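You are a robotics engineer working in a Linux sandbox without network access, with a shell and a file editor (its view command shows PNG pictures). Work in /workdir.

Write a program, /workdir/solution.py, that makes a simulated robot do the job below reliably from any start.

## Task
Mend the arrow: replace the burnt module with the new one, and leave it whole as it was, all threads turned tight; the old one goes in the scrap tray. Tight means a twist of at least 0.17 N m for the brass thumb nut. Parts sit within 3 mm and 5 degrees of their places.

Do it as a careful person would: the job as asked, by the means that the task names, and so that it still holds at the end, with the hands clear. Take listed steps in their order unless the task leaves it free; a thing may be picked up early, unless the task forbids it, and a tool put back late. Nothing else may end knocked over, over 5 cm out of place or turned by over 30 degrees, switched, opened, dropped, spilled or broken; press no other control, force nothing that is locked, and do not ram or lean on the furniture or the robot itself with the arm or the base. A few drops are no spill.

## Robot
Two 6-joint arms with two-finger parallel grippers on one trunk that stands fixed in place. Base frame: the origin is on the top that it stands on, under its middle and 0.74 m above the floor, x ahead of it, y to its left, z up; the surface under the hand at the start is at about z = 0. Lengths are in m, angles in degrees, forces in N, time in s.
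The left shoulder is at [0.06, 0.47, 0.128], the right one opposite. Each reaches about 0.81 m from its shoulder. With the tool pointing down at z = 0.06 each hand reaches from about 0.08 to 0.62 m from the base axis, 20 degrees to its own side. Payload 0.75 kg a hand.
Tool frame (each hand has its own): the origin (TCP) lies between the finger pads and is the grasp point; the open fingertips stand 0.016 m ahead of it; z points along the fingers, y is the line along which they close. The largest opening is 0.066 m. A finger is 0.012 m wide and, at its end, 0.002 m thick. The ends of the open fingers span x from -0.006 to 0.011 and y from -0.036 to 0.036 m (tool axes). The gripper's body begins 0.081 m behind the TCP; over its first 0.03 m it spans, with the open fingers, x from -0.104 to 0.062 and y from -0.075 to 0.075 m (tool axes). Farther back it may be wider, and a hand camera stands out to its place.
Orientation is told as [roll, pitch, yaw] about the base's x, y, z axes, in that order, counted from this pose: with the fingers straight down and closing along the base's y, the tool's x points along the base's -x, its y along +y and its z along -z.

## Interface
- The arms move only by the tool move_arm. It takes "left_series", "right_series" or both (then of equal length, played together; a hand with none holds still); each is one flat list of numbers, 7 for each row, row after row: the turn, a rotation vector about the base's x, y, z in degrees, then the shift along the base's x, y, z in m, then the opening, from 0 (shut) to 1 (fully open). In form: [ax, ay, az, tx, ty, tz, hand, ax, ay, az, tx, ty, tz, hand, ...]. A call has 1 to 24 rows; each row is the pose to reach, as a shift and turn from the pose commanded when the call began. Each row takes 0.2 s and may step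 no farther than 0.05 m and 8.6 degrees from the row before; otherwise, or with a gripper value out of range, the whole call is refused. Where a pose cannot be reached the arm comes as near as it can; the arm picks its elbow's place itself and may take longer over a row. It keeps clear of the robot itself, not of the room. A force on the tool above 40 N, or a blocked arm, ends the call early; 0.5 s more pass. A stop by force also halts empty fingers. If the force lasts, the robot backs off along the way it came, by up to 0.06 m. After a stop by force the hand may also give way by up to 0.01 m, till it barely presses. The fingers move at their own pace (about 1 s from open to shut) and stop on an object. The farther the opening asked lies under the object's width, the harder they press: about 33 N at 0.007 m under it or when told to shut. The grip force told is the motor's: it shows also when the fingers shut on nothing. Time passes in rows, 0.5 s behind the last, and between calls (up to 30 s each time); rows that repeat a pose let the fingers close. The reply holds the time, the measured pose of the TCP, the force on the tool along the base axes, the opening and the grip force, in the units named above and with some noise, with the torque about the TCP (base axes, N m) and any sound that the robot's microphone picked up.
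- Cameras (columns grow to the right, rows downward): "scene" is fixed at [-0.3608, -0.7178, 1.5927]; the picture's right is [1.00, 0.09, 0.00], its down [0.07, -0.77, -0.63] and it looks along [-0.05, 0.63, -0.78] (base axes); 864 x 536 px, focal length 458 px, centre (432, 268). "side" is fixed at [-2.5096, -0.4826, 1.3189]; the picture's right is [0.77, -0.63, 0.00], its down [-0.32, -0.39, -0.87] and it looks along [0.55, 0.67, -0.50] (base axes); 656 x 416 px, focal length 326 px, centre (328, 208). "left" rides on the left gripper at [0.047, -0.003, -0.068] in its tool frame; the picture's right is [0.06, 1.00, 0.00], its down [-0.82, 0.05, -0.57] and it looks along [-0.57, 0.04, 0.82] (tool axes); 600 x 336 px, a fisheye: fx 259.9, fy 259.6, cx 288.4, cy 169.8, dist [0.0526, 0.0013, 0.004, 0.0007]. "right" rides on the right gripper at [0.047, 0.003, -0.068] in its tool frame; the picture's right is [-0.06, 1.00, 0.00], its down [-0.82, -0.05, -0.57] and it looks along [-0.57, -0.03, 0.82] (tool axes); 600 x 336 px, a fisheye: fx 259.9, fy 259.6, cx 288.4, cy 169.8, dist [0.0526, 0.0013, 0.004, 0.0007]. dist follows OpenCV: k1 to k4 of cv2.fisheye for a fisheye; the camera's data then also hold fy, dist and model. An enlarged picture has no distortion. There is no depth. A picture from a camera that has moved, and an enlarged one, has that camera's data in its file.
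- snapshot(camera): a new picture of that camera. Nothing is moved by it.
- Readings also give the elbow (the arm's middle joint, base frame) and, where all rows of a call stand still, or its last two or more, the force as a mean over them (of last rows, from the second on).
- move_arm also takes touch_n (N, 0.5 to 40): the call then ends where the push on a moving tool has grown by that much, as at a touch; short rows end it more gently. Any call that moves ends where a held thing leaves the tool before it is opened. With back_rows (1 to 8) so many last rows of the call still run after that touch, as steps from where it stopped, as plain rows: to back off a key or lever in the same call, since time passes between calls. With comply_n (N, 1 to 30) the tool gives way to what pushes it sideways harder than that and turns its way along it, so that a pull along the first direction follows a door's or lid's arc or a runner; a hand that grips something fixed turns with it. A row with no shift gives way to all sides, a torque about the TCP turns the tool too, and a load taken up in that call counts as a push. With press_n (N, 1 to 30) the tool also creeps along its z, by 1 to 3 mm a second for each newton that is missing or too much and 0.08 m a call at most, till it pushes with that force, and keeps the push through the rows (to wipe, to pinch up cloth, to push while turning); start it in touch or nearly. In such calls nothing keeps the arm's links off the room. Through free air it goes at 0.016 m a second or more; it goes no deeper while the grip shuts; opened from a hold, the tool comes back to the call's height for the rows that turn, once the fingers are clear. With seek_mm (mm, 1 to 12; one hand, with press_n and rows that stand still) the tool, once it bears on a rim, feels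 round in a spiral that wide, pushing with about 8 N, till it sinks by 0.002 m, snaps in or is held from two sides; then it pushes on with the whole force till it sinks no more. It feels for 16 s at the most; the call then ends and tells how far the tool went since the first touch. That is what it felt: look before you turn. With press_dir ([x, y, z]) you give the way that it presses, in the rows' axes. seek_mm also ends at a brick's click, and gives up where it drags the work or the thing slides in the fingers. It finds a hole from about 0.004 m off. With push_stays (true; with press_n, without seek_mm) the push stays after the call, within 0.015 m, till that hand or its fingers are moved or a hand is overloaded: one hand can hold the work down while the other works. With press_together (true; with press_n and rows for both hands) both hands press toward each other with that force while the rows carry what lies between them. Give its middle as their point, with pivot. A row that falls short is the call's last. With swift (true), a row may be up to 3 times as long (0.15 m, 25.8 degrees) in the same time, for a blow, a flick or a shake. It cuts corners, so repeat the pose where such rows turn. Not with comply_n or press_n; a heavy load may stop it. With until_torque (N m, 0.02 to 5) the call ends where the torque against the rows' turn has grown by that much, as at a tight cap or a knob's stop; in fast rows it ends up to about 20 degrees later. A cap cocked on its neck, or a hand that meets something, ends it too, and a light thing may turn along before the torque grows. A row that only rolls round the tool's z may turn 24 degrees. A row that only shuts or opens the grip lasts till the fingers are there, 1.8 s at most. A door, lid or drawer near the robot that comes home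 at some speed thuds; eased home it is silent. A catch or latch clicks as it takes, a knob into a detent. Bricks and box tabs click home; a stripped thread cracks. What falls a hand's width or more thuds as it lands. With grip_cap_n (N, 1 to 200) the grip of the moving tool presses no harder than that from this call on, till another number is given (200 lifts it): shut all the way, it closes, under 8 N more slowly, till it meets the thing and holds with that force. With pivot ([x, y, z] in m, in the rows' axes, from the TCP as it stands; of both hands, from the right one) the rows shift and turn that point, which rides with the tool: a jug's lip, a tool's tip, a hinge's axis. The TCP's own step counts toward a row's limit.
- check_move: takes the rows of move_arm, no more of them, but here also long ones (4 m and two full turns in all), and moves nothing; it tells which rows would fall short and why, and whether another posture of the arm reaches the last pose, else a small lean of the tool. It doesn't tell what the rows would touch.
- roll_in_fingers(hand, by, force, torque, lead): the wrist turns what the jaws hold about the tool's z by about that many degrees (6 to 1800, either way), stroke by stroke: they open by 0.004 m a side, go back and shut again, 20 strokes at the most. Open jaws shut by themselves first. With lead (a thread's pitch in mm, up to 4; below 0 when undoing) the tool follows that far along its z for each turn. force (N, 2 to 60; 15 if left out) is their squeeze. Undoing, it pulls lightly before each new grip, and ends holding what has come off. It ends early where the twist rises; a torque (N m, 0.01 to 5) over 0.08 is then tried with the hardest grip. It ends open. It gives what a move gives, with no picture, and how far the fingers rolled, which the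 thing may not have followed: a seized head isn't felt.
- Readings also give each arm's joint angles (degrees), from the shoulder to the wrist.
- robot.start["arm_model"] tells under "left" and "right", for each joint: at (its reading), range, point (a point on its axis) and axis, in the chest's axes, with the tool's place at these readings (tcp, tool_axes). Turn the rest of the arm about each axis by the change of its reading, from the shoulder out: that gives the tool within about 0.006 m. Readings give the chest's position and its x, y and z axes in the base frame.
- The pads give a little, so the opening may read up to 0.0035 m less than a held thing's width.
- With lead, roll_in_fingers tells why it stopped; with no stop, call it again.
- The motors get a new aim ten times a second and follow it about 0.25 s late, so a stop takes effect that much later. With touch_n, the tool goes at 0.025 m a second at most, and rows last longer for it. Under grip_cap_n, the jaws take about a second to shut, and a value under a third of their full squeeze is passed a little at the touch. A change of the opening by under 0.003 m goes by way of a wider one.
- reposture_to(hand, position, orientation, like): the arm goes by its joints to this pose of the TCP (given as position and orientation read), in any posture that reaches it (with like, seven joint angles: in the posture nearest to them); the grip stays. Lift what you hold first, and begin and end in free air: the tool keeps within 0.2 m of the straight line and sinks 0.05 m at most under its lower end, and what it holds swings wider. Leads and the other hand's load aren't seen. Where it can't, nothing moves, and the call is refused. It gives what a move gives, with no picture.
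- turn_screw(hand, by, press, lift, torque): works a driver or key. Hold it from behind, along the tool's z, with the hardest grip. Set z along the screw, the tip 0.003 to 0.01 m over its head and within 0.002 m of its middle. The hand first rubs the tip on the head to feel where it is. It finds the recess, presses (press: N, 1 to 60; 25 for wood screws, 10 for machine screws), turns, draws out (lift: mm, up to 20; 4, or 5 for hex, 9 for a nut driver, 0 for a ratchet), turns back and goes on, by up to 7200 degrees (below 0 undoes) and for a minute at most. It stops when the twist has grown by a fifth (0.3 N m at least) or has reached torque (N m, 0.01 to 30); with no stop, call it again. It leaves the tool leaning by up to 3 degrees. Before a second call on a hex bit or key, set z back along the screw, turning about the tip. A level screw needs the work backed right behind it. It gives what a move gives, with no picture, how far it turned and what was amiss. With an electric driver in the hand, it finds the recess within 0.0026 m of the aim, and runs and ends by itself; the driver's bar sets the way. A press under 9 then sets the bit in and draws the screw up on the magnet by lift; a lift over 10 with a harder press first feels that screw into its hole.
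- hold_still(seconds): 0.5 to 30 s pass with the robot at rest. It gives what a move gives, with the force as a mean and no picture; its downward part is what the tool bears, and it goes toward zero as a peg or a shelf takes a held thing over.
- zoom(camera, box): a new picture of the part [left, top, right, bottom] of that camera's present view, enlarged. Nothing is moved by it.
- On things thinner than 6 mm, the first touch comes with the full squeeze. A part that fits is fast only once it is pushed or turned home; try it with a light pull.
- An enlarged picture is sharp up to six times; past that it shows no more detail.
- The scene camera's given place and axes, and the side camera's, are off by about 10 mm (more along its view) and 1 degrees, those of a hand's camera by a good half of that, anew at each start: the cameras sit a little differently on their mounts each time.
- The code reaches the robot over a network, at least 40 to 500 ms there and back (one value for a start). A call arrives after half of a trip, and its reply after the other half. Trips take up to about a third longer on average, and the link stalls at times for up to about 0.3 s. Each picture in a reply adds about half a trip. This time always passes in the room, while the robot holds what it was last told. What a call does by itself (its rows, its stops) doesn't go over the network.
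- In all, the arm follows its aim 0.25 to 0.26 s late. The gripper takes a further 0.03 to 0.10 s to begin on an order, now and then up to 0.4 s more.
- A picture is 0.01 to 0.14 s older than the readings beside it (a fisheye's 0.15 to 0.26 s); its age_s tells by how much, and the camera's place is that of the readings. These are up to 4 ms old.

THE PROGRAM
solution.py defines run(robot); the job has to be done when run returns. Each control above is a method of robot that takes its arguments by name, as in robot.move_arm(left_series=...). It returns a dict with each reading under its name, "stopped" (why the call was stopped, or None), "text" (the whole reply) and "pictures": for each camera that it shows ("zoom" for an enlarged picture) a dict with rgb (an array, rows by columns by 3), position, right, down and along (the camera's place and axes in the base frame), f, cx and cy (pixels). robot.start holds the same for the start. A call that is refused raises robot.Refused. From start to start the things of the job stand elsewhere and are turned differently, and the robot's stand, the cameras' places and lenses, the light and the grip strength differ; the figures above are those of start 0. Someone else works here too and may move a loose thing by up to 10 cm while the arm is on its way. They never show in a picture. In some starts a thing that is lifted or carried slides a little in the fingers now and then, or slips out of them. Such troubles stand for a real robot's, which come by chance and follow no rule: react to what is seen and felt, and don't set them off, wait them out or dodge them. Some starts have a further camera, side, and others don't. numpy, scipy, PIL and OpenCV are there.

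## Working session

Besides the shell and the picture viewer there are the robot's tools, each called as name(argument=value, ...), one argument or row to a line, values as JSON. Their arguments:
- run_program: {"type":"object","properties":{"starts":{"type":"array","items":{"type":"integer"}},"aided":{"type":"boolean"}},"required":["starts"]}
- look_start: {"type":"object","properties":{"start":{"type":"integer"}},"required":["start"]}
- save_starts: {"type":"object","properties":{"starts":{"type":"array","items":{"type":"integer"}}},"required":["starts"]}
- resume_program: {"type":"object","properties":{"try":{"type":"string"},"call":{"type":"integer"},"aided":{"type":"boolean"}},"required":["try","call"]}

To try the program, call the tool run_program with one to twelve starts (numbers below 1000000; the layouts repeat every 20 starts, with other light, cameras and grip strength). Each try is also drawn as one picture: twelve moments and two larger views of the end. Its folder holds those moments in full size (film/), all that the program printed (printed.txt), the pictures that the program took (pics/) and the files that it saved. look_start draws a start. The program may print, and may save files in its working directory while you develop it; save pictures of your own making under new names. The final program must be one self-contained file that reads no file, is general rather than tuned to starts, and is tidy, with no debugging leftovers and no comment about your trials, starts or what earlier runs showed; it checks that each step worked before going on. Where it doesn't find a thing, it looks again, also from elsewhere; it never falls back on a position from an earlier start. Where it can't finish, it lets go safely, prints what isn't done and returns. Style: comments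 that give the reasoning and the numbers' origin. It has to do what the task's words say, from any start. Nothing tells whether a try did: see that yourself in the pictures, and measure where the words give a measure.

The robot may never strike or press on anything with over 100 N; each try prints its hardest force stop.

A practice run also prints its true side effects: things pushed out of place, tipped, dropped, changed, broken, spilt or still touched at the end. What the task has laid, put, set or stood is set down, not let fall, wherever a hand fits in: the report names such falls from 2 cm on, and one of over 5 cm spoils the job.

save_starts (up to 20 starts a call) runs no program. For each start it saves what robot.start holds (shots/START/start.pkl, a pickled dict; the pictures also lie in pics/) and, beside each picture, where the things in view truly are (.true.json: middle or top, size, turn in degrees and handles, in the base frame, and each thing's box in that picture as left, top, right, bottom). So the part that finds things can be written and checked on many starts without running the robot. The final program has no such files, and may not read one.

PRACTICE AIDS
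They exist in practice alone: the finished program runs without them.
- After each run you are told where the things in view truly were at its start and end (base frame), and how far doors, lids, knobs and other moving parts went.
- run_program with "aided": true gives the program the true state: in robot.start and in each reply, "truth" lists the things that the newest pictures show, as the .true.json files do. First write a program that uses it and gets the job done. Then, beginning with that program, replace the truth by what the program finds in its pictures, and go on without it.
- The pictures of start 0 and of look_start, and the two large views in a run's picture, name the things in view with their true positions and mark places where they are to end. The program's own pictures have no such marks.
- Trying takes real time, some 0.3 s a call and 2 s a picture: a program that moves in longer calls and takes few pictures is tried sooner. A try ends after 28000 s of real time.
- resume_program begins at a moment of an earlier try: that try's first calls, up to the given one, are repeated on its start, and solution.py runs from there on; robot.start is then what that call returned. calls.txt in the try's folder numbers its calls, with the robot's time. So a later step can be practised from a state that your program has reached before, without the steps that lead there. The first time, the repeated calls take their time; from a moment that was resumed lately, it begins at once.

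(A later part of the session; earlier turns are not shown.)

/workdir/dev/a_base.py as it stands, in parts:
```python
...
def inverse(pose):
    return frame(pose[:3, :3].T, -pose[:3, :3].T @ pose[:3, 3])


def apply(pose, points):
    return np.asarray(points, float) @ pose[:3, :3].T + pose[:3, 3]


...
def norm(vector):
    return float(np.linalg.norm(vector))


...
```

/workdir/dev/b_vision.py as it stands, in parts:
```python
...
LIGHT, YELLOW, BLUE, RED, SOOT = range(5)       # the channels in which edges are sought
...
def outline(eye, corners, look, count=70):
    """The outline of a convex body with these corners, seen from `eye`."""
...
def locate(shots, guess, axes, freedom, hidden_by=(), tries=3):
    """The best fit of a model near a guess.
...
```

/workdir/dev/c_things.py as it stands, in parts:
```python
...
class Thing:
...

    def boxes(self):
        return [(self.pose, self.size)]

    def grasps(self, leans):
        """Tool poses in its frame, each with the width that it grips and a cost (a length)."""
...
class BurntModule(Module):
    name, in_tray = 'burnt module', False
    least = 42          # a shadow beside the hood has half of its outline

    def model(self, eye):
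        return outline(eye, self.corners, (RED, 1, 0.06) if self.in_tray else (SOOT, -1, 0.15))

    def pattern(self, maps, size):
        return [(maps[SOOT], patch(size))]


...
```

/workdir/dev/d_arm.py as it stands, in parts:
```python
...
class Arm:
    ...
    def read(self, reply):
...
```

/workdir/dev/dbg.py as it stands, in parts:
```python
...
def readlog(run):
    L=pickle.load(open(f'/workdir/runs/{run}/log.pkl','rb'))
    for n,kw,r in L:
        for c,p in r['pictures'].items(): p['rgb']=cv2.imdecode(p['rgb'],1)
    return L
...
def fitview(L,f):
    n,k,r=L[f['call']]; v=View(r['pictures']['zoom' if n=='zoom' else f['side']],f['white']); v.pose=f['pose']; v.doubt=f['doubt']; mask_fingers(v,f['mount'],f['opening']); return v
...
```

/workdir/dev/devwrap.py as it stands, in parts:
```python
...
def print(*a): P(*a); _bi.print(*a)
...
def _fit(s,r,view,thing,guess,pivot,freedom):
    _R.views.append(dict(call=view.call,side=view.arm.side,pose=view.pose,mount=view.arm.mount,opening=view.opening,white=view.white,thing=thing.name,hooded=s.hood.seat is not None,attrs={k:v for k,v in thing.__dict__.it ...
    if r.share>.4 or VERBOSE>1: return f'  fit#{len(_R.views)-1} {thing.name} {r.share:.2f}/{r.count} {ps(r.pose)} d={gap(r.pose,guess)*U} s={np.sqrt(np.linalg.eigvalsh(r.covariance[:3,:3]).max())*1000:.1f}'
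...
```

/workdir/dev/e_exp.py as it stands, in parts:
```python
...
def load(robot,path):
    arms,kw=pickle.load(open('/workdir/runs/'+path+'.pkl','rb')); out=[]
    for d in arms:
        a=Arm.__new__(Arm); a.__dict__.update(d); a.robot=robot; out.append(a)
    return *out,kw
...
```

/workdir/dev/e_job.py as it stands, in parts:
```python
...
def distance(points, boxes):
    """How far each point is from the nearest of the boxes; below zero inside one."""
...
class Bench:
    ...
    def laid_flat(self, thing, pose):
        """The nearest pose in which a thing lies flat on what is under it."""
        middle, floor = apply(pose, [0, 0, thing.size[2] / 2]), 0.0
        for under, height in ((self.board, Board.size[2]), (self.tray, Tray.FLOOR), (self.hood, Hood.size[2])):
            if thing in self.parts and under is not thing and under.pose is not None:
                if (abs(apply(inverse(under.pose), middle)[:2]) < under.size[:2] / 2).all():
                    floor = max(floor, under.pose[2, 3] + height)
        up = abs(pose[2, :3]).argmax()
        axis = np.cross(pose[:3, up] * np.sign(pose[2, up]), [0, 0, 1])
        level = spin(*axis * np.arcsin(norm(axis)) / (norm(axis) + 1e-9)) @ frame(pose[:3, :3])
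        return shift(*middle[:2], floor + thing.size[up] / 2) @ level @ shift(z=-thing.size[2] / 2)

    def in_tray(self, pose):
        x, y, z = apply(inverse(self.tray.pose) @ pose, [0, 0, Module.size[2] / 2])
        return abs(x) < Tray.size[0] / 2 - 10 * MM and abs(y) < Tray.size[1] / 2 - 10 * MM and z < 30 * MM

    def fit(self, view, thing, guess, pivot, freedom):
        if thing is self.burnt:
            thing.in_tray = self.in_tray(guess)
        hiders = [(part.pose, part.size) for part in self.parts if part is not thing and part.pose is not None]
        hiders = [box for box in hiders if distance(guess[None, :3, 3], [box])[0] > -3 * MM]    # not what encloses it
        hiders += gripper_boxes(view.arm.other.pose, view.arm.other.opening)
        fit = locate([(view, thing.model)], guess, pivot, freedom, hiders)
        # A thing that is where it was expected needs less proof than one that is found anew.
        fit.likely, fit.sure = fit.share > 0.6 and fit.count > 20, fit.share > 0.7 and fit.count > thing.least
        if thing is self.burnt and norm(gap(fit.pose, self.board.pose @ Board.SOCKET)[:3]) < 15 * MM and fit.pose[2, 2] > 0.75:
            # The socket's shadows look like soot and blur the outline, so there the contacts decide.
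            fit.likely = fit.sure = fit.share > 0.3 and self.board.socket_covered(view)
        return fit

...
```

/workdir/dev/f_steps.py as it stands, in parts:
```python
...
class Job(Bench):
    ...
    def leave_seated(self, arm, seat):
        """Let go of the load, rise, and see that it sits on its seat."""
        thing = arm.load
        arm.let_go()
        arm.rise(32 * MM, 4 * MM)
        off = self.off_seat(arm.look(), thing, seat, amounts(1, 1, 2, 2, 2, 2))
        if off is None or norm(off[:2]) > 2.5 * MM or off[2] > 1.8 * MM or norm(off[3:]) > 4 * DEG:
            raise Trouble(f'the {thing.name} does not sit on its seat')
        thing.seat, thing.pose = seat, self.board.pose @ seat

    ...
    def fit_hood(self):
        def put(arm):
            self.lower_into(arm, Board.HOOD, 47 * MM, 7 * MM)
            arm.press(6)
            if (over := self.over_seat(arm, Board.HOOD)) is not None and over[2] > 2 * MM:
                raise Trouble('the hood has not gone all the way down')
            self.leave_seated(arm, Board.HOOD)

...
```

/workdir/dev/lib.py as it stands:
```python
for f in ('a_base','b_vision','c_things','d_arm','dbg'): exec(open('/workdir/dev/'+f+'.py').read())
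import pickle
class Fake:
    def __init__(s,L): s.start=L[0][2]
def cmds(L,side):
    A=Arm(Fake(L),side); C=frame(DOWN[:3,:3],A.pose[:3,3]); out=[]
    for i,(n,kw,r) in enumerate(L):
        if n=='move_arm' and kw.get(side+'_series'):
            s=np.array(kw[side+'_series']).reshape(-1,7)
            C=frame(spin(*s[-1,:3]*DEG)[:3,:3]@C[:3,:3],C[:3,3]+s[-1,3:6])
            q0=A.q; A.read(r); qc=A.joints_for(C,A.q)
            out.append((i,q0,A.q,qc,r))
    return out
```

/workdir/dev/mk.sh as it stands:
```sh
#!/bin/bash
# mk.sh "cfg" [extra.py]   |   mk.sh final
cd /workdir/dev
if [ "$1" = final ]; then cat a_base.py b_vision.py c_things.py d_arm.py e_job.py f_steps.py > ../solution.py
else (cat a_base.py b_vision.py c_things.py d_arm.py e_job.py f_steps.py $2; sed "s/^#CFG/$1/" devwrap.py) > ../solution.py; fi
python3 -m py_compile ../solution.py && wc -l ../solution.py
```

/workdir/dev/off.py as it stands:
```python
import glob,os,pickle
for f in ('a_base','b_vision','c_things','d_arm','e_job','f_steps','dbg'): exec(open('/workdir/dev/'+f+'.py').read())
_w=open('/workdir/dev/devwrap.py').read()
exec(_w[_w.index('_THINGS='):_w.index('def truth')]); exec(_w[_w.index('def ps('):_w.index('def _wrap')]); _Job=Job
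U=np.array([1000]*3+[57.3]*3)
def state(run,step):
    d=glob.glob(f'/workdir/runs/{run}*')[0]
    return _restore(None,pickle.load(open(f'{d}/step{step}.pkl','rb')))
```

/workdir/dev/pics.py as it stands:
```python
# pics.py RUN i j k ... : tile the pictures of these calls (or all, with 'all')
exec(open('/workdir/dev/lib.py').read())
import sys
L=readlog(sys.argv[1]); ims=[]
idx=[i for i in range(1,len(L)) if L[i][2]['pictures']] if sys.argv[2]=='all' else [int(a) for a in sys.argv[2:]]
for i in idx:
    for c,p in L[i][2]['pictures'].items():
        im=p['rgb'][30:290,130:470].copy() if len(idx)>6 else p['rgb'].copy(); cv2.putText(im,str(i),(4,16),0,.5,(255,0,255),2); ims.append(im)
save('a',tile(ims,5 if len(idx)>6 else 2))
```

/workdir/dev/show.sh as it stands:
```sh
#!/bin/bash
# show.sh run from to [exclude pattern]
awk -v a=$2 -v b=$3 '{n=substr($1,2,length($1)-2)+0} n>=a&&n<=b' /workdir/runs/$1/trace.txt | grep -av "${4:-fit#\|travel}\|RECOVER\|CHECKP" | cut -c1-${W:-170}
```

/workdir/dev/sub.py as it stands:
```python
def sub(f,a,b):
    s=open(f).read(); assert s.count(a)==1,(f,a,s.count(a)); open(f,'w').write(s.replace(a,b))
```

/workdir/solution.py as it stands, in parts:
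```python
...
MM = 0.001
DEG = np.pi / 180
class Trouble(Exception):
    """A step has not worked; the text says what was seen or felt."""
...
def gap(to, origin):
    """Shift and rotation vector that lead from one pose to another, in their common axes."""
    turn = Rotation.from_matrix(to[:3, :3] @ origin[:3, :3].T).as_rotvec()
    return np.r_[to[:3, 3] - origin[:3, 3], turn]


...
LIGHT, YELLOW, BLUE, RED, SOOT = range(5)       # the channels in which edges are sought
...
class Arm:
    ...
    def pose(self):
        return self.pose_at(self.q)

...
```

```bash
cd /workdir/runs; for t in "hood" "new module"; do echo $t; grep -ah "off_seat $t" 03[5-9]*/trace.txt 04*/trace.txt | awk -F'[][]' '{print $4}' | python3 -c "
import sys,numpy as np
np.set_printoptions(precision=2,suppress=True,linewidth=200)
a=np.array([[float(v) for v in l.split()] for l in sys.stdin if l.strip()]); print(len(a)); print(a.mean(0),a.std(0)); print(a.min(0)); print(a.max(0)); print(np.sort(a[:,2])[-6:], np.sort(np.linalg.norm(a[:,3:5],axis=1))[-6:], np.sort(np.linalg.norm(a[:,:2],axis=1))[-6:])"; done; for d in 04*/trace.txt 03[5-9]*/trace.txt; do grep -a -B0 "off_seat thumb" $d | tail -1; done | awk -F'[][]' '{print $4}' | head -50; cd ../dev; cat t74.py; python3 pics.py 045_start406 222 235
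```

```text
hood
36
[ 0.19  0.   -0.12  0.18  0.03 -0.04] [0.32 0.35 0.32 0.11 0.21 0.15]
[-0.59 -0.55 -0.58 -0.04 -0.58 -0.36]
[0.6  0.73 0.83 0.45 0.38 0.47]
[0.16 0.22 0.35 0.43 0.56 0.83] [0.39 0.39 0.4  0.45 0.59 0.62] [0.64 0.69 0.75 0.76 0.76 0.77]
new module
40
[-0.01  0.31 -0.01  0.22  0.    0.08] [0.11 0.57 0.43 0.41 0.18 0.21]
[-0.34 -0.94 -1.16 -0.76 -0.26 -0.33]
[0.38 1.23 0.64 1.22 0.52 0.47]
[0.45 0.47 0.5  0.5  0.62 0.64] [0.75 0.76 0.78 0.8  1.11 1.23] [0.94 1.04 1.09 1.11 1.13 1.24]
 0.21 -0.18 -0.53 -0.09  0.06  0.01
-0.06 -0.17 -0.17 -0.33  0.05 -0.02
-0.29 -0.22 -0.22  0.16 -0.25 -0.01
-0.15 -0.52  0.37 -0.48  0.03 -0.05
-0.46 -0.51  0.22  0.38  0.21  0.01
 0.14  0.02 -0.54 -0.09  0.22 -0.02
-0.27  0.23 -0.39 -0.37 -0.37  0.04
-0.02  0.3  -0.24 -0.31 -0.08  0.07
-0.01  0.11  0.25 -0.04  0.06  0.  
 0.27  0.22 -0.47 -0.39  0.37  0.01
-0.2  -0.2  -0.38 -0.36  0.15 -0.  
-0.21  0.01 -0.03 -0.06 -0.13 -0.03
-0.03 -0.18  0.62  0.06  0.   -0.  
 0.13  0.12 -0.54 -0.35 -0.18 -0.01
 0.13  0.07 -1.14 -0.26  0.08 -0.03
 0.02  0.3  -0.5  -0.62  0.32  0.01
-0.46 -0.01 -0.2   0.06 -0.43 -0.1 
-0.18  0.25 -0.35 -0.28 -0.37 -0.05
 0.11 -0.06  0.47 -0.04  0.04  0.  
 0.16 -0.17  0.37  0.04  0.06  0.  
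 0.03 -0.51 -0.37 -0.32  0.14 -0.01
-0.31  0.15 -0.78 -0.01 -0.06  0.13
 0.27  0.14 -0.26 -0.39  0.04 -0.06
-0.34 -0.37 -0.46  0.41 -0.3  -0.03
-0.44 -0.35  0.08  0.21  0.15  0.02
-0.16 -0.08 -0.11 -0.43 -0.11  0.07
-0.21 -0.45 -0.12 -0.3   0.33  0.04
-0.53 -0.13  0.08 -0.45 -0.06 -0.01
-0.1  -0.06 -0.66 -0.19  0.03 -0.02
 0.27 -0.08 -0.97 -0.49 -0.22 -0.06
-0.15  0.13  0.34 -0.34  0.5   0.  
 0.26  0.13 -0.74  0.06  0.05 -0.08
-0.33 -0.08 -0.24 -0.34 -0.61  0.01
 0.01 -0.14 -0.63 -0.08 -0.54 -0.02
 0.03 -0.13 -0.65 -0.18 -0.09  0.12
 0.25 -0.01 -1.1  -0.73 -0.29  0.01
-0.33 -0.12 -0.81 -0.82 -0.61  0.02
 0.19 -0.23 -0.85 -0.85  0.03  0.03
-0.04 -0.29  0.03  0.12 -0.02  0.  
exec(open('off.py').read())
V=[]
for d in sorted(glob.glob('/workdir/runs/04[024]_*')):
    run=os.path.basename(d); F=pickle.load(open(f'{d}/fits.pkl','rb')); first={}
    for f in F:
        if f['thing']=='burnt module': first.setdefault(f['call'],[]).append(f)
    if not first: continue
    L=readlog(run)
    for c in list(first)[-2:]:
        f=max(first[c],key=lambda f:f['share'])
        if f['share']>.7: V.append((run,c,f,fitview(L,f)))
    del L
def variants(v):
    l,b,r=v.channels[[LIGHT,BLUE,RED]]; bb=cv2.GaussianBlur(b,(0,0),.7); rr=cv2.GaussianBlur(r,(0,0),.7)
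    base=ramp(l,.75,.45)*ramp(bb/(l+.05),.14,0)
    return [base*ramp(r,.2,.1),base*ramp(r/(l+.05),.55,.3),base*ramp(rr/(l+.05),.5,.2),ramp(l,.9,.5)*ramp(bb/(l+.05),.2,0)*ramp(rr/(l+.05),.5,.2)]
R=[];ims=[]
for run,c,f,v in V:
    o=[]; hid=[b for b in f['hiders'] if distance(f['guess'][None,:3,3],[b])[0]>-.003]
    for s in variants(v):
        v.channels[SOOT]=s; g=locate([(v,BurntModule().model)],f['guess'],f['pivot'],f['freedom'],hid); o.append(g.share)
    R.append([f['share']]+o); print(run[9:],c,f['attrs'].get('in_tray'),np.array(R[-1]),gap(g.pose,f['fit'])[:3]*1000)
    if o[2]<.87: ims.append(cv2.resize(crop_overlay(v,g.pose,BurntModule(),text=f'{run} {c}'),(330,330)))
print(np.mean(R,0),np.min(R,0)); save('a',tile(ims,5))
```

View /workdir/pics/a.png

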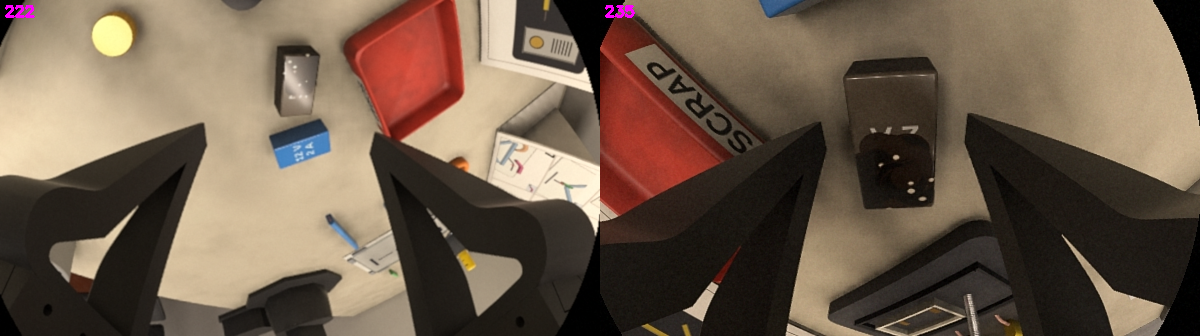

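```bash
cd /workdir/dev; cat off.py; W=200 ./show.sh 045_start406 195 270 "settle" | grep -a "burnt\|Trying\|GRIP\|held\|set_down" | head -70
```

```text
import glob,os,pickle
for f in ('a_base','b_vision','c_things','d_arm','e_job','f_steps','dbg'): exec(open('/workdir/dev/'+f+'.py').read())
_w=open('/workdir/dev/devwrap.py').read()
exec(_w[_w.index('_THINGS='):_w.index('def truth')]); exec(_w[_w.index('def ps('):_w.index('def _wrap')]); _Job=Job
U=np.array([1000]*3+[57.3]*3)
def state(run,step):
    d=glob.glob(f'/workdir/runs/{run}*')[0]
    return _restore(None,pickle.load(open(f'{d}/step{step}.pkl','rb')))
[201] GRIP burnt module left 0.0227 (377.6,52.2,41.5,y-172.0,t19.7) 
[206]   fit#63 burnt module 0.61/30 (377.4,47.9,32.0,y-82.2,t0.6) d=[ 0.54  0.22  0.82 -0.02  0.51  0.17] s=0.8 
[206]   fit#64 burnt module 0.59/29 (377.5,47.9,32.2,y-82.0,t0.6) d=[ 0.7   0.21  0.97 -0.08  0.45  0.3 ] s=0.9 
[206]   held True [ -7.29  -0.12 -27.27] tilt 19.4 
[214]   fit#65 burnt module 0.65/32 (298.8,-58.7,29.4,y-36.6,t1.2) d=[ 0.12  0.19 -0.23  0.73 -0.55  0.17] s=0.6 
[214]   fit#66 burnt module 0.84/42 (298.7,-58.2,29.1,y-37.4,t3.1) d=[ 0.05  0.64 -0.46  2.35 -1.39 -0.62] s=0.7 
[214]   held True [ -7.95  -0.46 -27.52] tilt 22.2 
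[216]   set_down 6.1 -> (303.8,-57.2,30.1,y-126.8,t22.3) F [ 0.5 -0.5  7.6] load (302.0,-59.7,1.6,y-37.2,t0.4) 
[220]   fit#67 burnt module 0.41/29 (302.7,-60.1,1.2,y-37.1,t0.1) d=[ 0.46 -0.01  1.21 -0.06  0.01 -0.05] s=1.5 
[222]   fit#71 burnt module 0.64/45 (303.2,-61.0,1.5,y-37.3,t0.1) d=[ 0.98 -0.91  1.49 -0.11 -0.   -0.2 ] s=1.5 
[222]   fit#72 burnt module 0.51/36 (297.6,-54.7,11.2,y50.6,t90.0) d=[ 1.99  0.49 -0.76  0.07 -0.06  0.96] s=1.8 
[222]   fit#73 burnt module 0.64/45 (303.2,-61.1,1.4,y-37.3,t0.1) d=[ 0.99 -0.97  1.43 -0.1   0.03 -0.2 ] s=1.6 
[222]   fit#74 burnt module 0.51/36 (297.7,-54.5,11.5,y79.3,t90.0) d=[ 2.02  0.77 -0.54  0.05 -0.01  0.93] s=2.2 
[222] FOUND burnt module (303.2,-61.0,1.5,y-37.3,t0.1) back 0.458 
[222] plan burnt module 18 places -> right (-0.0,-0.0,26.0,y90.0,t0.0) 
[226]   fit#75 burnt module 0.81/57 (303.2,-61.1,0.9,y-36.1,t0.0) d=[ 0.02 -0.13  0.91  0.02 -0.03  1.16] s=0.4 
[226]   fit#76 burnt module 0.51/36 (292.3,-56.1,11.0,y-145.3,t90.0) d=[-3.19 -0.57 -1.   -0.05  0.07  0.05] s=0.7 
[230]   fit#77 burnt module 0.79/55 (303.3,-61.4,1.0,y-36.0,t0.0) d=[ 0.05 -0.27  1.04  0.04 -0.02  0.08] s=0.4 
[230]   fit#78 burnt module 0.44/31 (294.0,-54.4,11.9,y146.2,t90.0) d=[-1.57  1.35 -0.14  0.02  0.03  0.24] s=1.3 
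[235]   fit#79 burnt module 0.57/40 (303.1,-61.3,0.6,y-35.7,t0.0) d=[-0.19  0.1   0.62  0.03  0.    0.35] s=0.3 
[235]   fit#81 burnt module 0.57/40 (303.1,-61.3,0.6,y-35.7,t0.0) d=[-0.19  0.1   0.62  0.03  0.    0.35] s=0.3 
[235] Trying again: the burnt module was moved.
[239]   fit#83 burnt module 0.74/52 (302.8,-60.1,0.6,y-37.1,t0.0) d=[-0.43  1.28  0.57  0.03 -0.02 -1.12] s=1.0 
[239]   fit#84 burnt module 0.50/35 (294.3,-54.6,11.6,y177.7,t90.0) d=[-0.95 -0.2  -0.42  0.    0.05 -0.23] s=1.2 
[239]   fit#85 burnt module 0.74/52 (302.7,-60.0,0.7,y-37.1,t0.0) d=[-0.54  1.35  0.74 -0.01 -0.05 -1.11] s=1.1 
[239]   fit#86 burnt module 0.50/35 (294.3,-54.5,11.6,y164.6,t90.0) d=[-0.88 -0.25 -0.35  0.01  0.03 -0.23] s=1.3 
[239] FOUND burnt module (302.8,-60.1,0.6,y-37.1,t0.0) back 0.458 
[239] plan burnt module 18 places -> right (-0.0,-0.0,26.0,y90.0,t0.0) 
[242]   fit#87 burnt module 0.77/54 (303.0,-61.1,1.0,y-36.0,t0.0) d=[ 0.13 -0.98  1.01  0.03 -0.01  1.1 ] s=0.4 
[242]   fit#88 burnt module 0.46/32 (292.2,-55.9,10.9,y-150.4,t90.0) d=[-3.12 -0.38 -1.1  -0.04  0.07  0.16] s=0.8 
[246]   fit#89 burnt module 0.77/54 (303.2,-61.5,0.9,y-36.2,t0.0) d=[ 0.29 -0.4   0.85  0.03 -0.03 -0.18] s=0.4 
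[246]   fit#90 burnt module 0.44/31 (294.1,-54.6,12.0,y138.2,t90.0) d=[-1.51  1.29  0.03  0.02  0.03 -0.03] s=1.6 
[249]   fit#91 burnt module 0.64/45 (303.3,-61.0,0.6,y-36.2,t0.0) d=[ 0.03  0.53  0.65  0.03 -0.    0.06] s=0.3 
[249]   fit#93 burnt module 0.64/45 (303.3,-61.0,0.6,y-36.2,t0.0) d=[ 0.03  0.53  0.65  0.03 -0.01  0.06] s=0.3 
[250] GRIP burnt module right 0.0227 (301.6,-62.4,26.9,y53.9,t0.2) 
[252]   fit#95 burnt module 0.94/45 (301.9,-62.2,16.9,y-36.4,t1.1) d=[-0.57  0.01  0.12 -0.19  0.23 -0.26] s=0.4 
[252]   held True [  1.9   -0.07 -26.13] tilt 0.1 
[255]   fit#97 burnt module 1.00/48 (387.5,-114.6,49.9,y3.1,t0.6) d=[-0.    0.45 -0.58  0.59  0.04 -0.04] s=0.3 
[255]   held True [  2.35  -0.09 -26.71] tilt 0.5 
[257]   set_down 6.9 -> (388.3,-114.9,30.2,y94.5,t0.3) F [ 0.3 -0.1  6.5] load (388.3,-112.6,3.5,y4.2,t0.3) 
[261]   fit#98 burnt module 1.00/70 (388.1,-113.0,3.6,y4.2,t0.0) d=[-0.14 -0.31  0.95  0.02  0.01  0.02] s=0.4 
```

```bash
cd /workdir/dev; cat > t76.py <<'E'
exec(open('off.py').read())
R=[]
for d in sorted(glob.glob('/workdir/runs/04*')):
    run=os.path.basename(d)
    if not os.path.exists(f'{d}/fits.pkl'): continue
    F=pickle.load(open(f'{d}/fits.pkl','rb')); first={}; board=None
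    for f in F:
        if f['thing']=='sign' and f['share']>.7: board=f['fit']
        if f['thing']=='burnt module' and board is not None and not f['attrs'].get('in_tray'):
            f['on']=apply(inverse(board)@f['guess'],[0,0,.0095]); first.setdefault(f['call'],[]).append(f)
    todo=[max(v,key=lambda f:f['share']) for v in first.values()]
    todo=[f for f in todo if f['share']>.4]
    if not todo: continue
    L=readlog(run)
    for f in todo:
        v=fitview(L,f); hid=[b for b in f['hiders'] if distance(f['guess'][None,:3,3],[b])[0]>-.003]; o=[]
        for look in ((SOOT,-1,.15),(LIGHT,1,.06)):
            g=locate([(v,lambda eye:outline(eye,BurntModule().corners,look))],f['guess'],f['pivot'],f['freedom'],hid); o+=[g.share,g.count]
        out=(abs(f['on'][:2])-[.12,.066]).max()
        R.append([out*1000,f['on'][2]*1000]+o); print(run,f['call'],np.array(R[-1]).round(2),flush=True)
    del L
E
timeout 550 python3 t76.py > t76.txt 2>&1; sort -t'[' -k2 -g t76.txt | tail -130
```

```text
042_start303 699 [-30.48  21.06   0.51  36.     0.54  38.  ]
042_start303 305 [-30.44   7.51   0.44  31.     0.59  41.  ]
042_start303 541 [-30.43  21.01   0.69  48.     0.59  41.  ]
042_start303 393 [-30.41  10.     0.41  29.     0.51  36.  ]
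042_start303 643 [-30.4   21.82   0.27  19.     0.44  31.  ]
042_start303 259 [-29.06  21.03   0.64  45.     0.5   35.  ]
042_start303 713 [-29.04  10.02   0.41  29.     0.43  30.  ]
042_start303 569 [-29.01   7.5    0.46  32.     0.53  37.  ]
042_start303 371 [-27.95  10.11   0.57  40.     0.61  43.  ]
042_start303 323 [-24.69  21.92   0.68  26.     0.55  17.  ]
042_start303 381 [-24.69  21.92   0.45  19.     0.54  22.  ]
042_start303 404 [-24.69  21.92   0.6   42.     0.51  36.  ]
042_start303 433 [-24.69  21.92   0.43  29.     0.6   42.  ]
042_start303 545 [-24.69  21.92   0.36  25.     0.41  29.  ]
042_start303 552 [-24.69  21.92   0.5   35.     0.56  39.  ]
042_start303 669 [-24.69  21.92   0.67  37.     0.5   35.  ]
042_start303 746 [-24.69  21.92   0.52  31.     0.61  36.  ]
042_start303 832 [-24.69  21.92   0.43  28.     0.59  41.  ]
042_start303 860 [-24.69  21.92   0.81  57.     0.44  31.  ]
042_start303 891 [-24.69  21.92   0.5   35.     0.41  29.  ]
042_start303 634 [-22.13  34.5    0.37  26.     0.43  30.  ]
042_start303 600 [ 4.86  7.76  0.16 11.    0.56 39.  ]
042_start303 430 [ 4.88 10.25  0.16 11.    0.47 33.  ]
042_start303 348 [ 6.25 10.26  0.1   7.    0.46 32.  ]
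042_start303 749 [ 6.28 10.26  0.14 10.    0.49 34.  ]
042_start303 829 [ 6.29  7.76  0.13  9.    0.44 31.  ]
042_start309 283 [ 6.62  9.02  0.84 59.    1.   70.  ]
042_start316 287 [30.21  8.59  0.67 47.    0.99 69.  ]
042_start316 292 [32.03  8.59  0.69 48.    1.   70.  ]
042_start316 289 [32.1   8.59  0.93 65.    0.99 69.  ]
042_start316 295 [33.11 22.13  0.77 36.    1.   48.  ]
042_start316 282 [34.45  8.58  0.71 44.    0.96 55.  ]
042_start306 371 [37.39 10.05  0.53 37.    0.99 69.  ]
042_start306 376 [38.72 10.05  0.33 23.    0.93 65.  ]
042_start306 373 [38.73 10.05  0.49 34.    0.94 66.  ]
042_start306 379 [41.16 25.63  0.38 19.    0.84 43.  ]
042_start309 295 [42.99 23.02  0.43 21.    1.   49.  ]
042_start309 287 [43.45  8.95  0.7  49.    0.99 69.  ]
042_start309 289 [43.45  8.96  0.74 52.    1.   70.  ]
042_start309 292 [43.67  8.95  0.49 34.    0.97 68.  ]
042_start306 367 [54.25 10.18  0.73 51.    0.97 68.  ]
045_start406 214 [54.38 39.24  0.84 42.    0.98 49.  ]
042_start303 321 [55.57  6.19  0.27 19.    0.47 33.  ]
045_start406 220 [56.11  9.62  0.41 29.    0.89 62.  ]
045_start406 222 [56.11  9.62  0.64 45.    1.   70.  ]
045_start406 242 [56.22  9.62  0.77 54.    0.96 67.  ]
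045_start406 226 [57.12  9.62  0.81 57.    0.94 66.  ]
045_start406 246 [57.21  9.63  0.77 54.    0.97 68.  ]
045_start406 230 [57.26  9.63  0.79 55.    0.96 67.  ]
045_start406 235 [57.54  9.63  0.57 40.    0.93 65.  ]
045_start406 239 [57.54  9.63  0.74 52.    0.99 69.  ]
045_start406 249 [57.64  9.63  0.64 45.    0.91 64.  ]
045_start406 252 [58.07 26.39  0.94 45.    1.   48.  ]
042_start303 803 [58.4   6.19  0.31 22.    0.41 29.  ]
040_start208 222 [80.44 42.48  0.89 40.    0.76 35.  ]
045_start408 241 [81.59 54.21  0.64 28.    0.81 35.  ]
040_start213 225 [114.79  55.8    0.91  40.     0.89  39.  ]
040_start207 226 [115.62  56.72   1.    44.     0.61  27.  ]
040_start202 234 [115.96  52.1    1.    50.     1.    50.  ]
045_start403 234 [116.16  52.78   0.98  44.     0.77  34.  ]
045_start402 236 [118.06  50.84   1.    52.     0.98  51.  ]
045_start409 227 [119.08  50.93   0.91  41.     0.64  28.  ]
042_start306 382 [120.14  62.08   0.96  49.     0.98  49.  ]
045_start407 272 [120.83  56.99   1.    43.     0.54  22.  ]
045_start406 255 [121.78  59.99   1.    48.     0.9   43.  ]
042_start303 930 [123.11  52.2    0.98  39.     0.68  28.  ]
042_start309 298 [125.28  60.26   1.    48.     0.92  45.  ]
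042_start315 316 [129.64  32.91   0.98  47.     0.69  33.  ]
042_start315 319 [132.9   62.29   0.96  47.     0.98  47.  ]
042_start318 252 [134.46  33.1    1.    48.     0.73  35.  ]
040_start205 226 [136.08  40.63   1.    49.     0.84  42.  ]
040_start217 231 [136.7   62.16   1.    52.     0.92  48.  ]
040_start204 213 [138.33  48.5    1.    52.     0.92  47.  ]
045_start404 252 [138.47  48.77   0.96  47.     0.86  43.  ]
045_start405 232 [140.41  42.36   0.98  43.     0.53  23.  ]
042_start303 510 [152.57   6.39   0.58  35.     0.65  42.  ]
042_start303 577 [152.57   6.39   0.61  35.     0.59  35.  ]
042_start303 806 [152.57   6.39   0.57  35.     0.65  43.  ]
042_start318 255 [152.68  58.67   1.    48.     0.94  45.  ]
042_start303 410 [156.86   8.87   0.57  33.     0.5   30.  ]
042_start303 294 [158.37   6.32   0.57  40.     0.59  41.  ]
040_start214 222 [159.75  52.95   0.86  43.     0.88  45.  ]
040_start211 222 [159.84  58.73   0.94  49.     0.96  51.  ]
042_start303 720 [162.97   8.24   0.41  19.     0.5   24.  ]
042_start303 575 [164.37   8.23   0.49  23.     0.49  22.  ]
042_start303 800 [164.37   8.23   0.56  22.     0.55  22.  ]
042_start303 654 [165.77   8.22   0.47  21.     0.41  18.  ]
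042_start303 318 [167.17   8.21   0.36  15.     0.59  24.  ]
042_start303 504 [168.59   5.71   0.24  11.     0.49  21.  ]
042_start319 301 [169.58  52.02   1.    51.     0.9   46.  ]
040_start201 222 [171.84  44.15   0.98  46.     0.76  34.  ]
045_start419 253 [171.96  51.36   1.    50.     0.92  46.  ]
042_start316 298 [173.93  63.22   1.    48.     0.92  44.  ]
042_start303 281 [174.87   6.53   0.73  51.     0.7   49.  ]
042_start303 627 [174.9    6.52   0.74  52.     0.69  48.  ]
045_start401 220 [175.03  45.16   0.98  43.     0.76  34.  ]
042_start303 386 [177.61   6.57   0.56  39.     0.69  48.  ]
040_start210 230 [178.47  49.56   0.93  42.     0.84  37.  ]
045_start410 244 [179.21  48.8    0.98  44.     0.64  28.  ]
042_start303 696 [182.4    6.3    0.33  23.     0.41  29.  ]
042_start303 285 [185.27   8.83   0.29  20.     0.56  39.  ]
042_start303 587 [186.64   8.84   0.5   35.     0.47  33.  ]
042_start303 736 [188.04   8.85   0.46  32.     0.51  36.  ]
042_start303 625 [188.3    8.83   0.16  11.     0.53  37.  ]
042_start303 420 [190.86   8.87   0.49  33.     0.46  32.  ]
042_start303 814 [192.29   8.87   0.49  34.     0.49  34.  ]
042_start303 773 [198.9    6.52   0.4   28.     0.66  46.  ]
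042_start303 590 [205.15   8.93   0.17  12.     0.47  33.  ]
042_start303 819 [205.15   8.93   0.16  11.     0.54  38.  ]
042_start303 759 [208.87  22.48   0.36  25.     0.49  34.  ]
042_start303 870 [208.87  22.48   0.19  13.     0.5   35.  ]
042_start303 739 [209.02  22.47   0.41  29.     0.41  29.  ]
045_start400 204 [210.06  44.32   1.    51.     0.98  49.  ]
042_start303 265 [210.3   22.49   0.2   14.     0.5   35.  ]
042_start303 363 [210.3   22.49   0.11   8.     0.5   35.  ]
042_start303 473 [210.3   22.49   0.2   14.     0.47  33.  ]
042_start303 686 [210.3   22.49   0.23  16.     0.47  33.  ]
042_start300 295 [217.89  45.59   0.98  51.     0.96  49.  ]
042_start303 290 [220.5   11.52   0.17  12.     0.57  40.  ]
042_start303 414 [224.53  11.56   0.26  18.     0.66  46.  ]
042_start303 808 [224.61  11.55   0.23  16.     0.6   42.  ]
042_start303 444 [224.82  22.53   0.22  13.     0.41  24.  ]
042_start303 518 [250.33  11.66   0.18   8.     0.54  20.  ]
042_start303 356 [316.13  20.91   0.49  19.     0.5   19.  ]
042_start303 834 [317.53  20.91   0.47  18.     0.51  19.  ]
042_start303 435 [317.56  20.92   0.53  19.     0.49  17.  ]
042_start303 752 [320.39  20.92   0.52  21.     0.64  27.  ]
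042_start303 531 [320.42  20.94   0.46  18.     0.49  18.  ]
042_start303 609 [321.83   9.93   0.6   30.     0.65  30.  ]
042_start303 447 [380.21  11.99   0.43  30.     0.41  29.  ]
```

```bash
cd /workdir/dev; python3 - <<'E'
exec(open('sub.py').read())
sub('c_things.py','''    def boxes(self):
        return [(self.pose, self.size)]

    def grasps''','''    def under(self, point):
        return self.pose is not None and (abs(apply(inverse(self.pose), point)[:2]) < self.size[:2] / 2).all()

    def boxes(self):
        return [(self.pose, self.size)]

    def grasps''')
sub('c_things.py','''    name, in_tray = 'burnt module', False
    least = 42          # a shadow beside the hood has half of its outline

    def model(self, eye):
        return outline(eye, self.corners, (RED, 1, 0.06) if self.in_tray else (SOOT, -1, 0.15))
''','''    name = 'burnt module'
    least = 42          # a shadow beside the hood has half of its outline
    # It has no colour of its own, so the look of its outline depends on what is behind it.
    ON_BENCH, ON_DARK, IN_TRAY = (LIGHT, 1, 0.06), (SOOT, -1, 0.15), (RED, 1, 0.06)
    look = ON_DARK

    def model(self, eye):
        return outline(eye, self.corners, self.look)
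''')
sub('e_job.py','''            if thing in self.parts and under is not thing and under.pose is not None:
                if (abs(apply(inverse(under.pose), middle)[:2]) < under.size[:2] / 2).all():
                    floor = max(floor, under.pose[2, 3] + height)
''','''            if thing in self.parts and other is not thing and other.under(middle):
                floor = max(floor, other.pose[2, 3] + height)
''')
sub('e_job.py','for under, height in ((self.board','for other, height in ((self.board')
sub('e_job.py','''            thing.in_tray = self.in_tray(guess)
''','''            dark = any(other.under(apply(guess, [0, 0, thing.size[2] / 2])) for other in (self.board, self.tray))
            thing.look = thing.IN_TRAY if self.in_tray(guess) else thing.ON_DARK if dark else thing.ON_BENCH
''')
sub('e_job.py','''        if thing is self.burnt and norm(gap(fit.pose''','''        if thing is self.burnt and thing.look is thing.ON_BENCH:        # there it stands out clearly, and so do other dark things
            fit.sure = fit.sure and fit.share > 0.78
        elif thing is self.burnt and norm(gap(fit.pose''')
sub('f_steps.py','''        if off is None or norm(off[:2]) > 2.5 * MM or off[2] > 1.8 * MM or norm(off[3:]) > 4 * DEG:
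            raise''','''        # No corner may stand high: what it could have stayed on, a guide rib or the socket's frame, is 3 mm high or more.
        if off is None or norm(off[:2]) > 2.5 * MM or abs(off[5]) > 4 * DEG or off[2] + abs(off[3:5]) @ thing.size[1::-1] / 2 > 2 * MM:
            raise''')
sub('f_steps.py',"over[2] > 2 * MM:\n                raise Trouble('the hood has","over[2] > 2.5 * MM:\n                raise Trouble('the hood has")
sub('devwrap.py',"if k in('in_tray',)","if k in('look',)")
E
grep -n "in_tray" *.py | grep -v "^old\|^t[0-9]\|^x[0-9]"; python3 -m pyflakes --version 2>/dev/null; python3 -m vulture --version 2>/dev/null; ./mk.sh final; awk '{print length}' ../solution.py | sort -n | tail -5; awk 'length>130' ../solution.py | wc -l; awk 'length>120' ../solution.py | wc -l
```

```text
e_job.py:217:    def in_tray(self, pose):
e_job.py:224:            thing.look = thing.IN_TRAY if self.in_tray(guess) else thing.ON_DARK if dark else thing.ON_BENCH
f_steps.py:423:            if not self.in_tray(self.burnt.pose):
1898 ../solution.py
135
135
136
137
138
14
41
```

```bash
cd /workdir/dev; cat > unused.py <<'E'
import ast,collections,re
src=open('/workdir/solution.py').read(); T=ast.parse(src)
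defs=set(); uses=collections.Counter()
for n in ast.walk(T):
    if isinstance(n,(ast.FunctionDef,ast.ClassDef)): defs.add(n.name)
    elif isinstance(n,ast.Name): (defs.add(n.id) if isinstance(n.ctx,ast.Store) else uses.update([n.id]))
    elif isinstance(n,ast.Attribute): (defs.add(n.attr) if isinstance(n.ctx,ast.Store) else uses.update([n.attr]))
    elif isinstance(n,ast.alias): defs.add(n.asname or n.name)
print('unused',[d for d in defs if not uses[d]])
for f in ast.walk(T):
    if isinstance(f,ast.FunctionDef):
        st={n.id for n in ast.walk(f) if isinstance(n,ast.Name) and isinstance(n.ctx,ast.Store)}|{a.arg for a in f.args.args}
        ld={n.id for n in ast.walk(f) if isinstance(n,ast.Name) and isinstance(n.ctx,ast.Load)}
        if st-ld-{'_','self'}: print(f.name,st-ld-{'_','self'})
E
python3 unused.py; awk 'length>125{print FILENAME": "FNR": "$0}' a_base.py b_vision.py c_things.py d_arm.py e_job.py f_steps.py
```

```text
unused ['_', 'run']
faced {'view'}
b_vision.py: 34:         soot = ramp(light, 0.75, 0.45) * ramp(cv2.GaussianBlur(b - r, (0, 0), 0.7) / (light + 0.05), 0.14, 0) * ramp(r - g, 0.2, 0.1)
b_vision.py: 280:         for ends, part, out, step in ((FINGER_BACK, (0.05, 0.9), (1, 0, 0), 1.2), (FINGER_TIP, (0.2, 0.8), (0, -way, 0), 0.5),
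c_things.py: 151:             bars.append(bar_outline(eye, self.SOCKET[:3, 3] - half, self.SOCKET[:3, 3] + half, section, (LIGHT, -1, 0.15), 3 * MM))
c_things.py: 200:         rows = [outline(eye, rounded(*self.size[:2], 0.1 * MM, top, 2), look, 50) for look in ((LIGHT, 0, 0.08), (BLUE, -1, 0.04))]
c_things.py: 204:                 rows.append(edge([-12 * MM, y + way * MM, top], [12 * MM, y + way * MM, top], (0, way, 0), (LIGHT, 1, 0.15), 8 * MM))
c_things.py: 302:             scores = [cv2.matchTemplate(pale, np.ascontiguousarray(ink[::way, ::way]), cv2.TM_CCOEFF_NORMED).max() for way in (1, -1)]
e_job.py: 16:     boxes = [(x0, x1, way * (opening / MM + thick) / 2, thick, near, far) for x0, x1, thick, near, far in FINGER_BOXES for way in (1, -1)]
e_job.py: 82:         spare = min(q[2] - 22 * DEG, 153 * DEG - q[2], 2 * (abs(q[4]) - 8 * DEG), 110 * DEG - abs(q[3]), 2 * (170 * DEG - abs(q[5])))
e_job.py: 201:         # What was laid out has room behind it. A part that has rolled may touch the leaflet, which stands up to 7 degrees askew.
e_job.py: 231:         if thing is self.burnt and thing.look is thing.ON_BENCH:        # there it stands out clearly, and so do other dark things
e_job.py: 233:         elif thing is self.burnt and norm(gap(fit.pose, self.board.pose @ Board.SOCKET)[:3]) < 15 * MM and fit.pose[2, 2] > 0.75:
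e_job.py: 246:             rolled = self.fit(view, thing, self.laid_flat(thing, fit.pose @ middle @ spin(y=np.pi / 2) @ inverse(middle)), pivot, level)
e_job.py: 282:         where &= (MAP[..., 0] > 0) & (np.linalg.norm(MAP, axis=2) > 0.06) & (self.from_shoulders(MAP) > 0.13)      # not the robot itself
e_job.py: 322:                     leads.append((middle, near, yaw_of(view.arm.pose @ DOWN) / DEG + 120 if earlier or height == near else None))
e_job.py: 359:         for x, height, lean, turn in ((0.02, 0.16, 10, 90), (0.075, 0.11, 0, -90), (-0.02, 0.11, 25, 45), (0.06, 0.1, 30, 135),
e_job.py: 360:                                       (0.05, 0.13, 15, 0), (0.0, 0.15, 20, -45), (0.06, 0.12, 10, 90), (0.03, 0.14, 25, -135)):
e_job.py: 391:             views = [self.look_from_above(point, 0.2, self.arms, np.array([90, -90, 60, -60]) * DEG) for point in SWEEP[::-1]]
f_steps.py: 53:             best = max(best, (min(limit, self.access(arm, place @ grasp, width + SPREAD, boxes)) - cost, place), key=lambda b: b[0])
f_steps.py: 217:         if off is None or norm(off[:2]) > 2.5 * MM or abs(off[5]) > 4 * DEG or off[2] + abs(off[3:5]) @ thing.size[1::-1] / 2 > 2 * MM:
f_steps.py: 348:             hold = leaning([0.112, y, Board.size[2]], heading * DEG, 35 * DEG, (heading + yaw) * DEG) @ inverse(TIPS @ shift(3.5 * MM))
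f_steps.py: 384:             right.set_down(right.pose[2, 3] - (self.board.pose @ hold)[2, 3] - 4 * MM)     # a corner of the tip touches first
f_steps.py: 497:                     arm.set_down(arm.load.middle[2] - apply(self.laid_flat(arm.load, arm.load.pose), [0, 0, arm.load.size[2] / 2])[2])
f_steps.py: 503: STEPS = [(Job.survey, 'finding the things'), (Job.undo_nut, 'taking off the thumb nut'), (Job.lift_hood, 'taking off the hood'),
f_steps.py: 505:          (Job.fit_hood, 'putting the hood back'), (Job.fit_nut, 'tightening the thumb nut'), (Job.clear_hands, 'clearing the hands')]
```

```bash
cd /workdir/dev; awk 'length>120 && length<=125{print FILENAME": "FNR": "$0}' a_base.py b_vision.py c_things.py d_arm.py e_job.py f_steps.py
```

```text
b_vision.py: 117:     arc = np.c_[width / 2 - radius * (1 - np.cos(quarter)), length / 2 - radius * (1 - np.sin(quarter)), z + 0 * quarter]
b_vision.py: 194:         outer, inner = (np.clip(np.round(pixels + way * width * normal), 0, view.size - 1).astype(int) for way in (1, -1))
c_things.py: 107:         return [place @ shift(z=size[2] / 2) @ rest @ shift(z=-self.size[2] / 2) for place in matches(layers, self.yaws, 2)]
c_things.py: 185:         corners = [rounded(*self.size[:2] - narrower * MM, 10 * MM, z * MM) for narrower, z in ((5, 0), (0, 21.5), (0, 24))]
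c_things.py: 210:                 (ramp(slits, 0.05, 0.15), [(oblong(*size[:2] - 8 * MM), -0.5), (oblong(28 * MM, 32 * MM, 0, 18 * MM), 1)])]
c_things.py: 250:                           for inset, rise in np.array([(1.4, 0), (0.4, 0.4), (0, 1.4)]) * MM for z in (rise, height - rise)])
c_things.py: 292:             cv2.polylines(ink, [np.round((np.array(stroke)[:, ::-1] * MM + reach) * scale).astype(np.int32)], False, 1.0, 3)
e_job.py: 58:         things = [thing for thing in [self.board, self.tray] + self.parts if thing.pose is not None and thing is not but]
e_job.py: 59:         return [box for thing in things for box in thing.boxes()] + (gripper_boxes(hand.pose, hand.opening) if hand else [])
e_job.py: 281:         where = (MAP[..., 0] < self.back + 0.13) & (np.linalg.norm(MAP - view.pose[:2, 3], axis=2) < 1.3 * view.pose[2, 3])
e_job.py: 338:             return np.r_[np.concatenate(rows), x[:12] / np.tile([3, 3.6, 3.6, 9, 9, 9], 2) / DEG, x[12:] / [0.1, 0.1, 1]]
e_job.py: 346:         pictures, told = [(View(self.robot.start['pictures'][arm.side]), self.robot.start[arm.side + '_opening'])], arm.mount
f_steps.py: 30:             if clear[i] > needed - 12 * MM and all(norm(points[i] - point) > 0.035 for point in chosen) and len(chosen) < 10:
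f_steps.py: 216:         # No corner may stand high: what it could have stayed on, a guide rib or the socket's frame, is 3 mm high or more.
f_steps.py: 235:         free = [self.room(self.board.pose @ self.nut_grasp(angle), 45 * MM, boxes, gain=6) > 12 * MM for angle in angles]
f_steps.py: 280:             risen = (height if height < Nut.THREAD - 1.7 * MM else max(risen, height)) + Nut.PITCH * abs(end - start) / TURN
f_steps.py: 347:             # The tips, whose middle is 3.5 mm off the tool's axis, go between the hood's guide rib and the board's edge.
```

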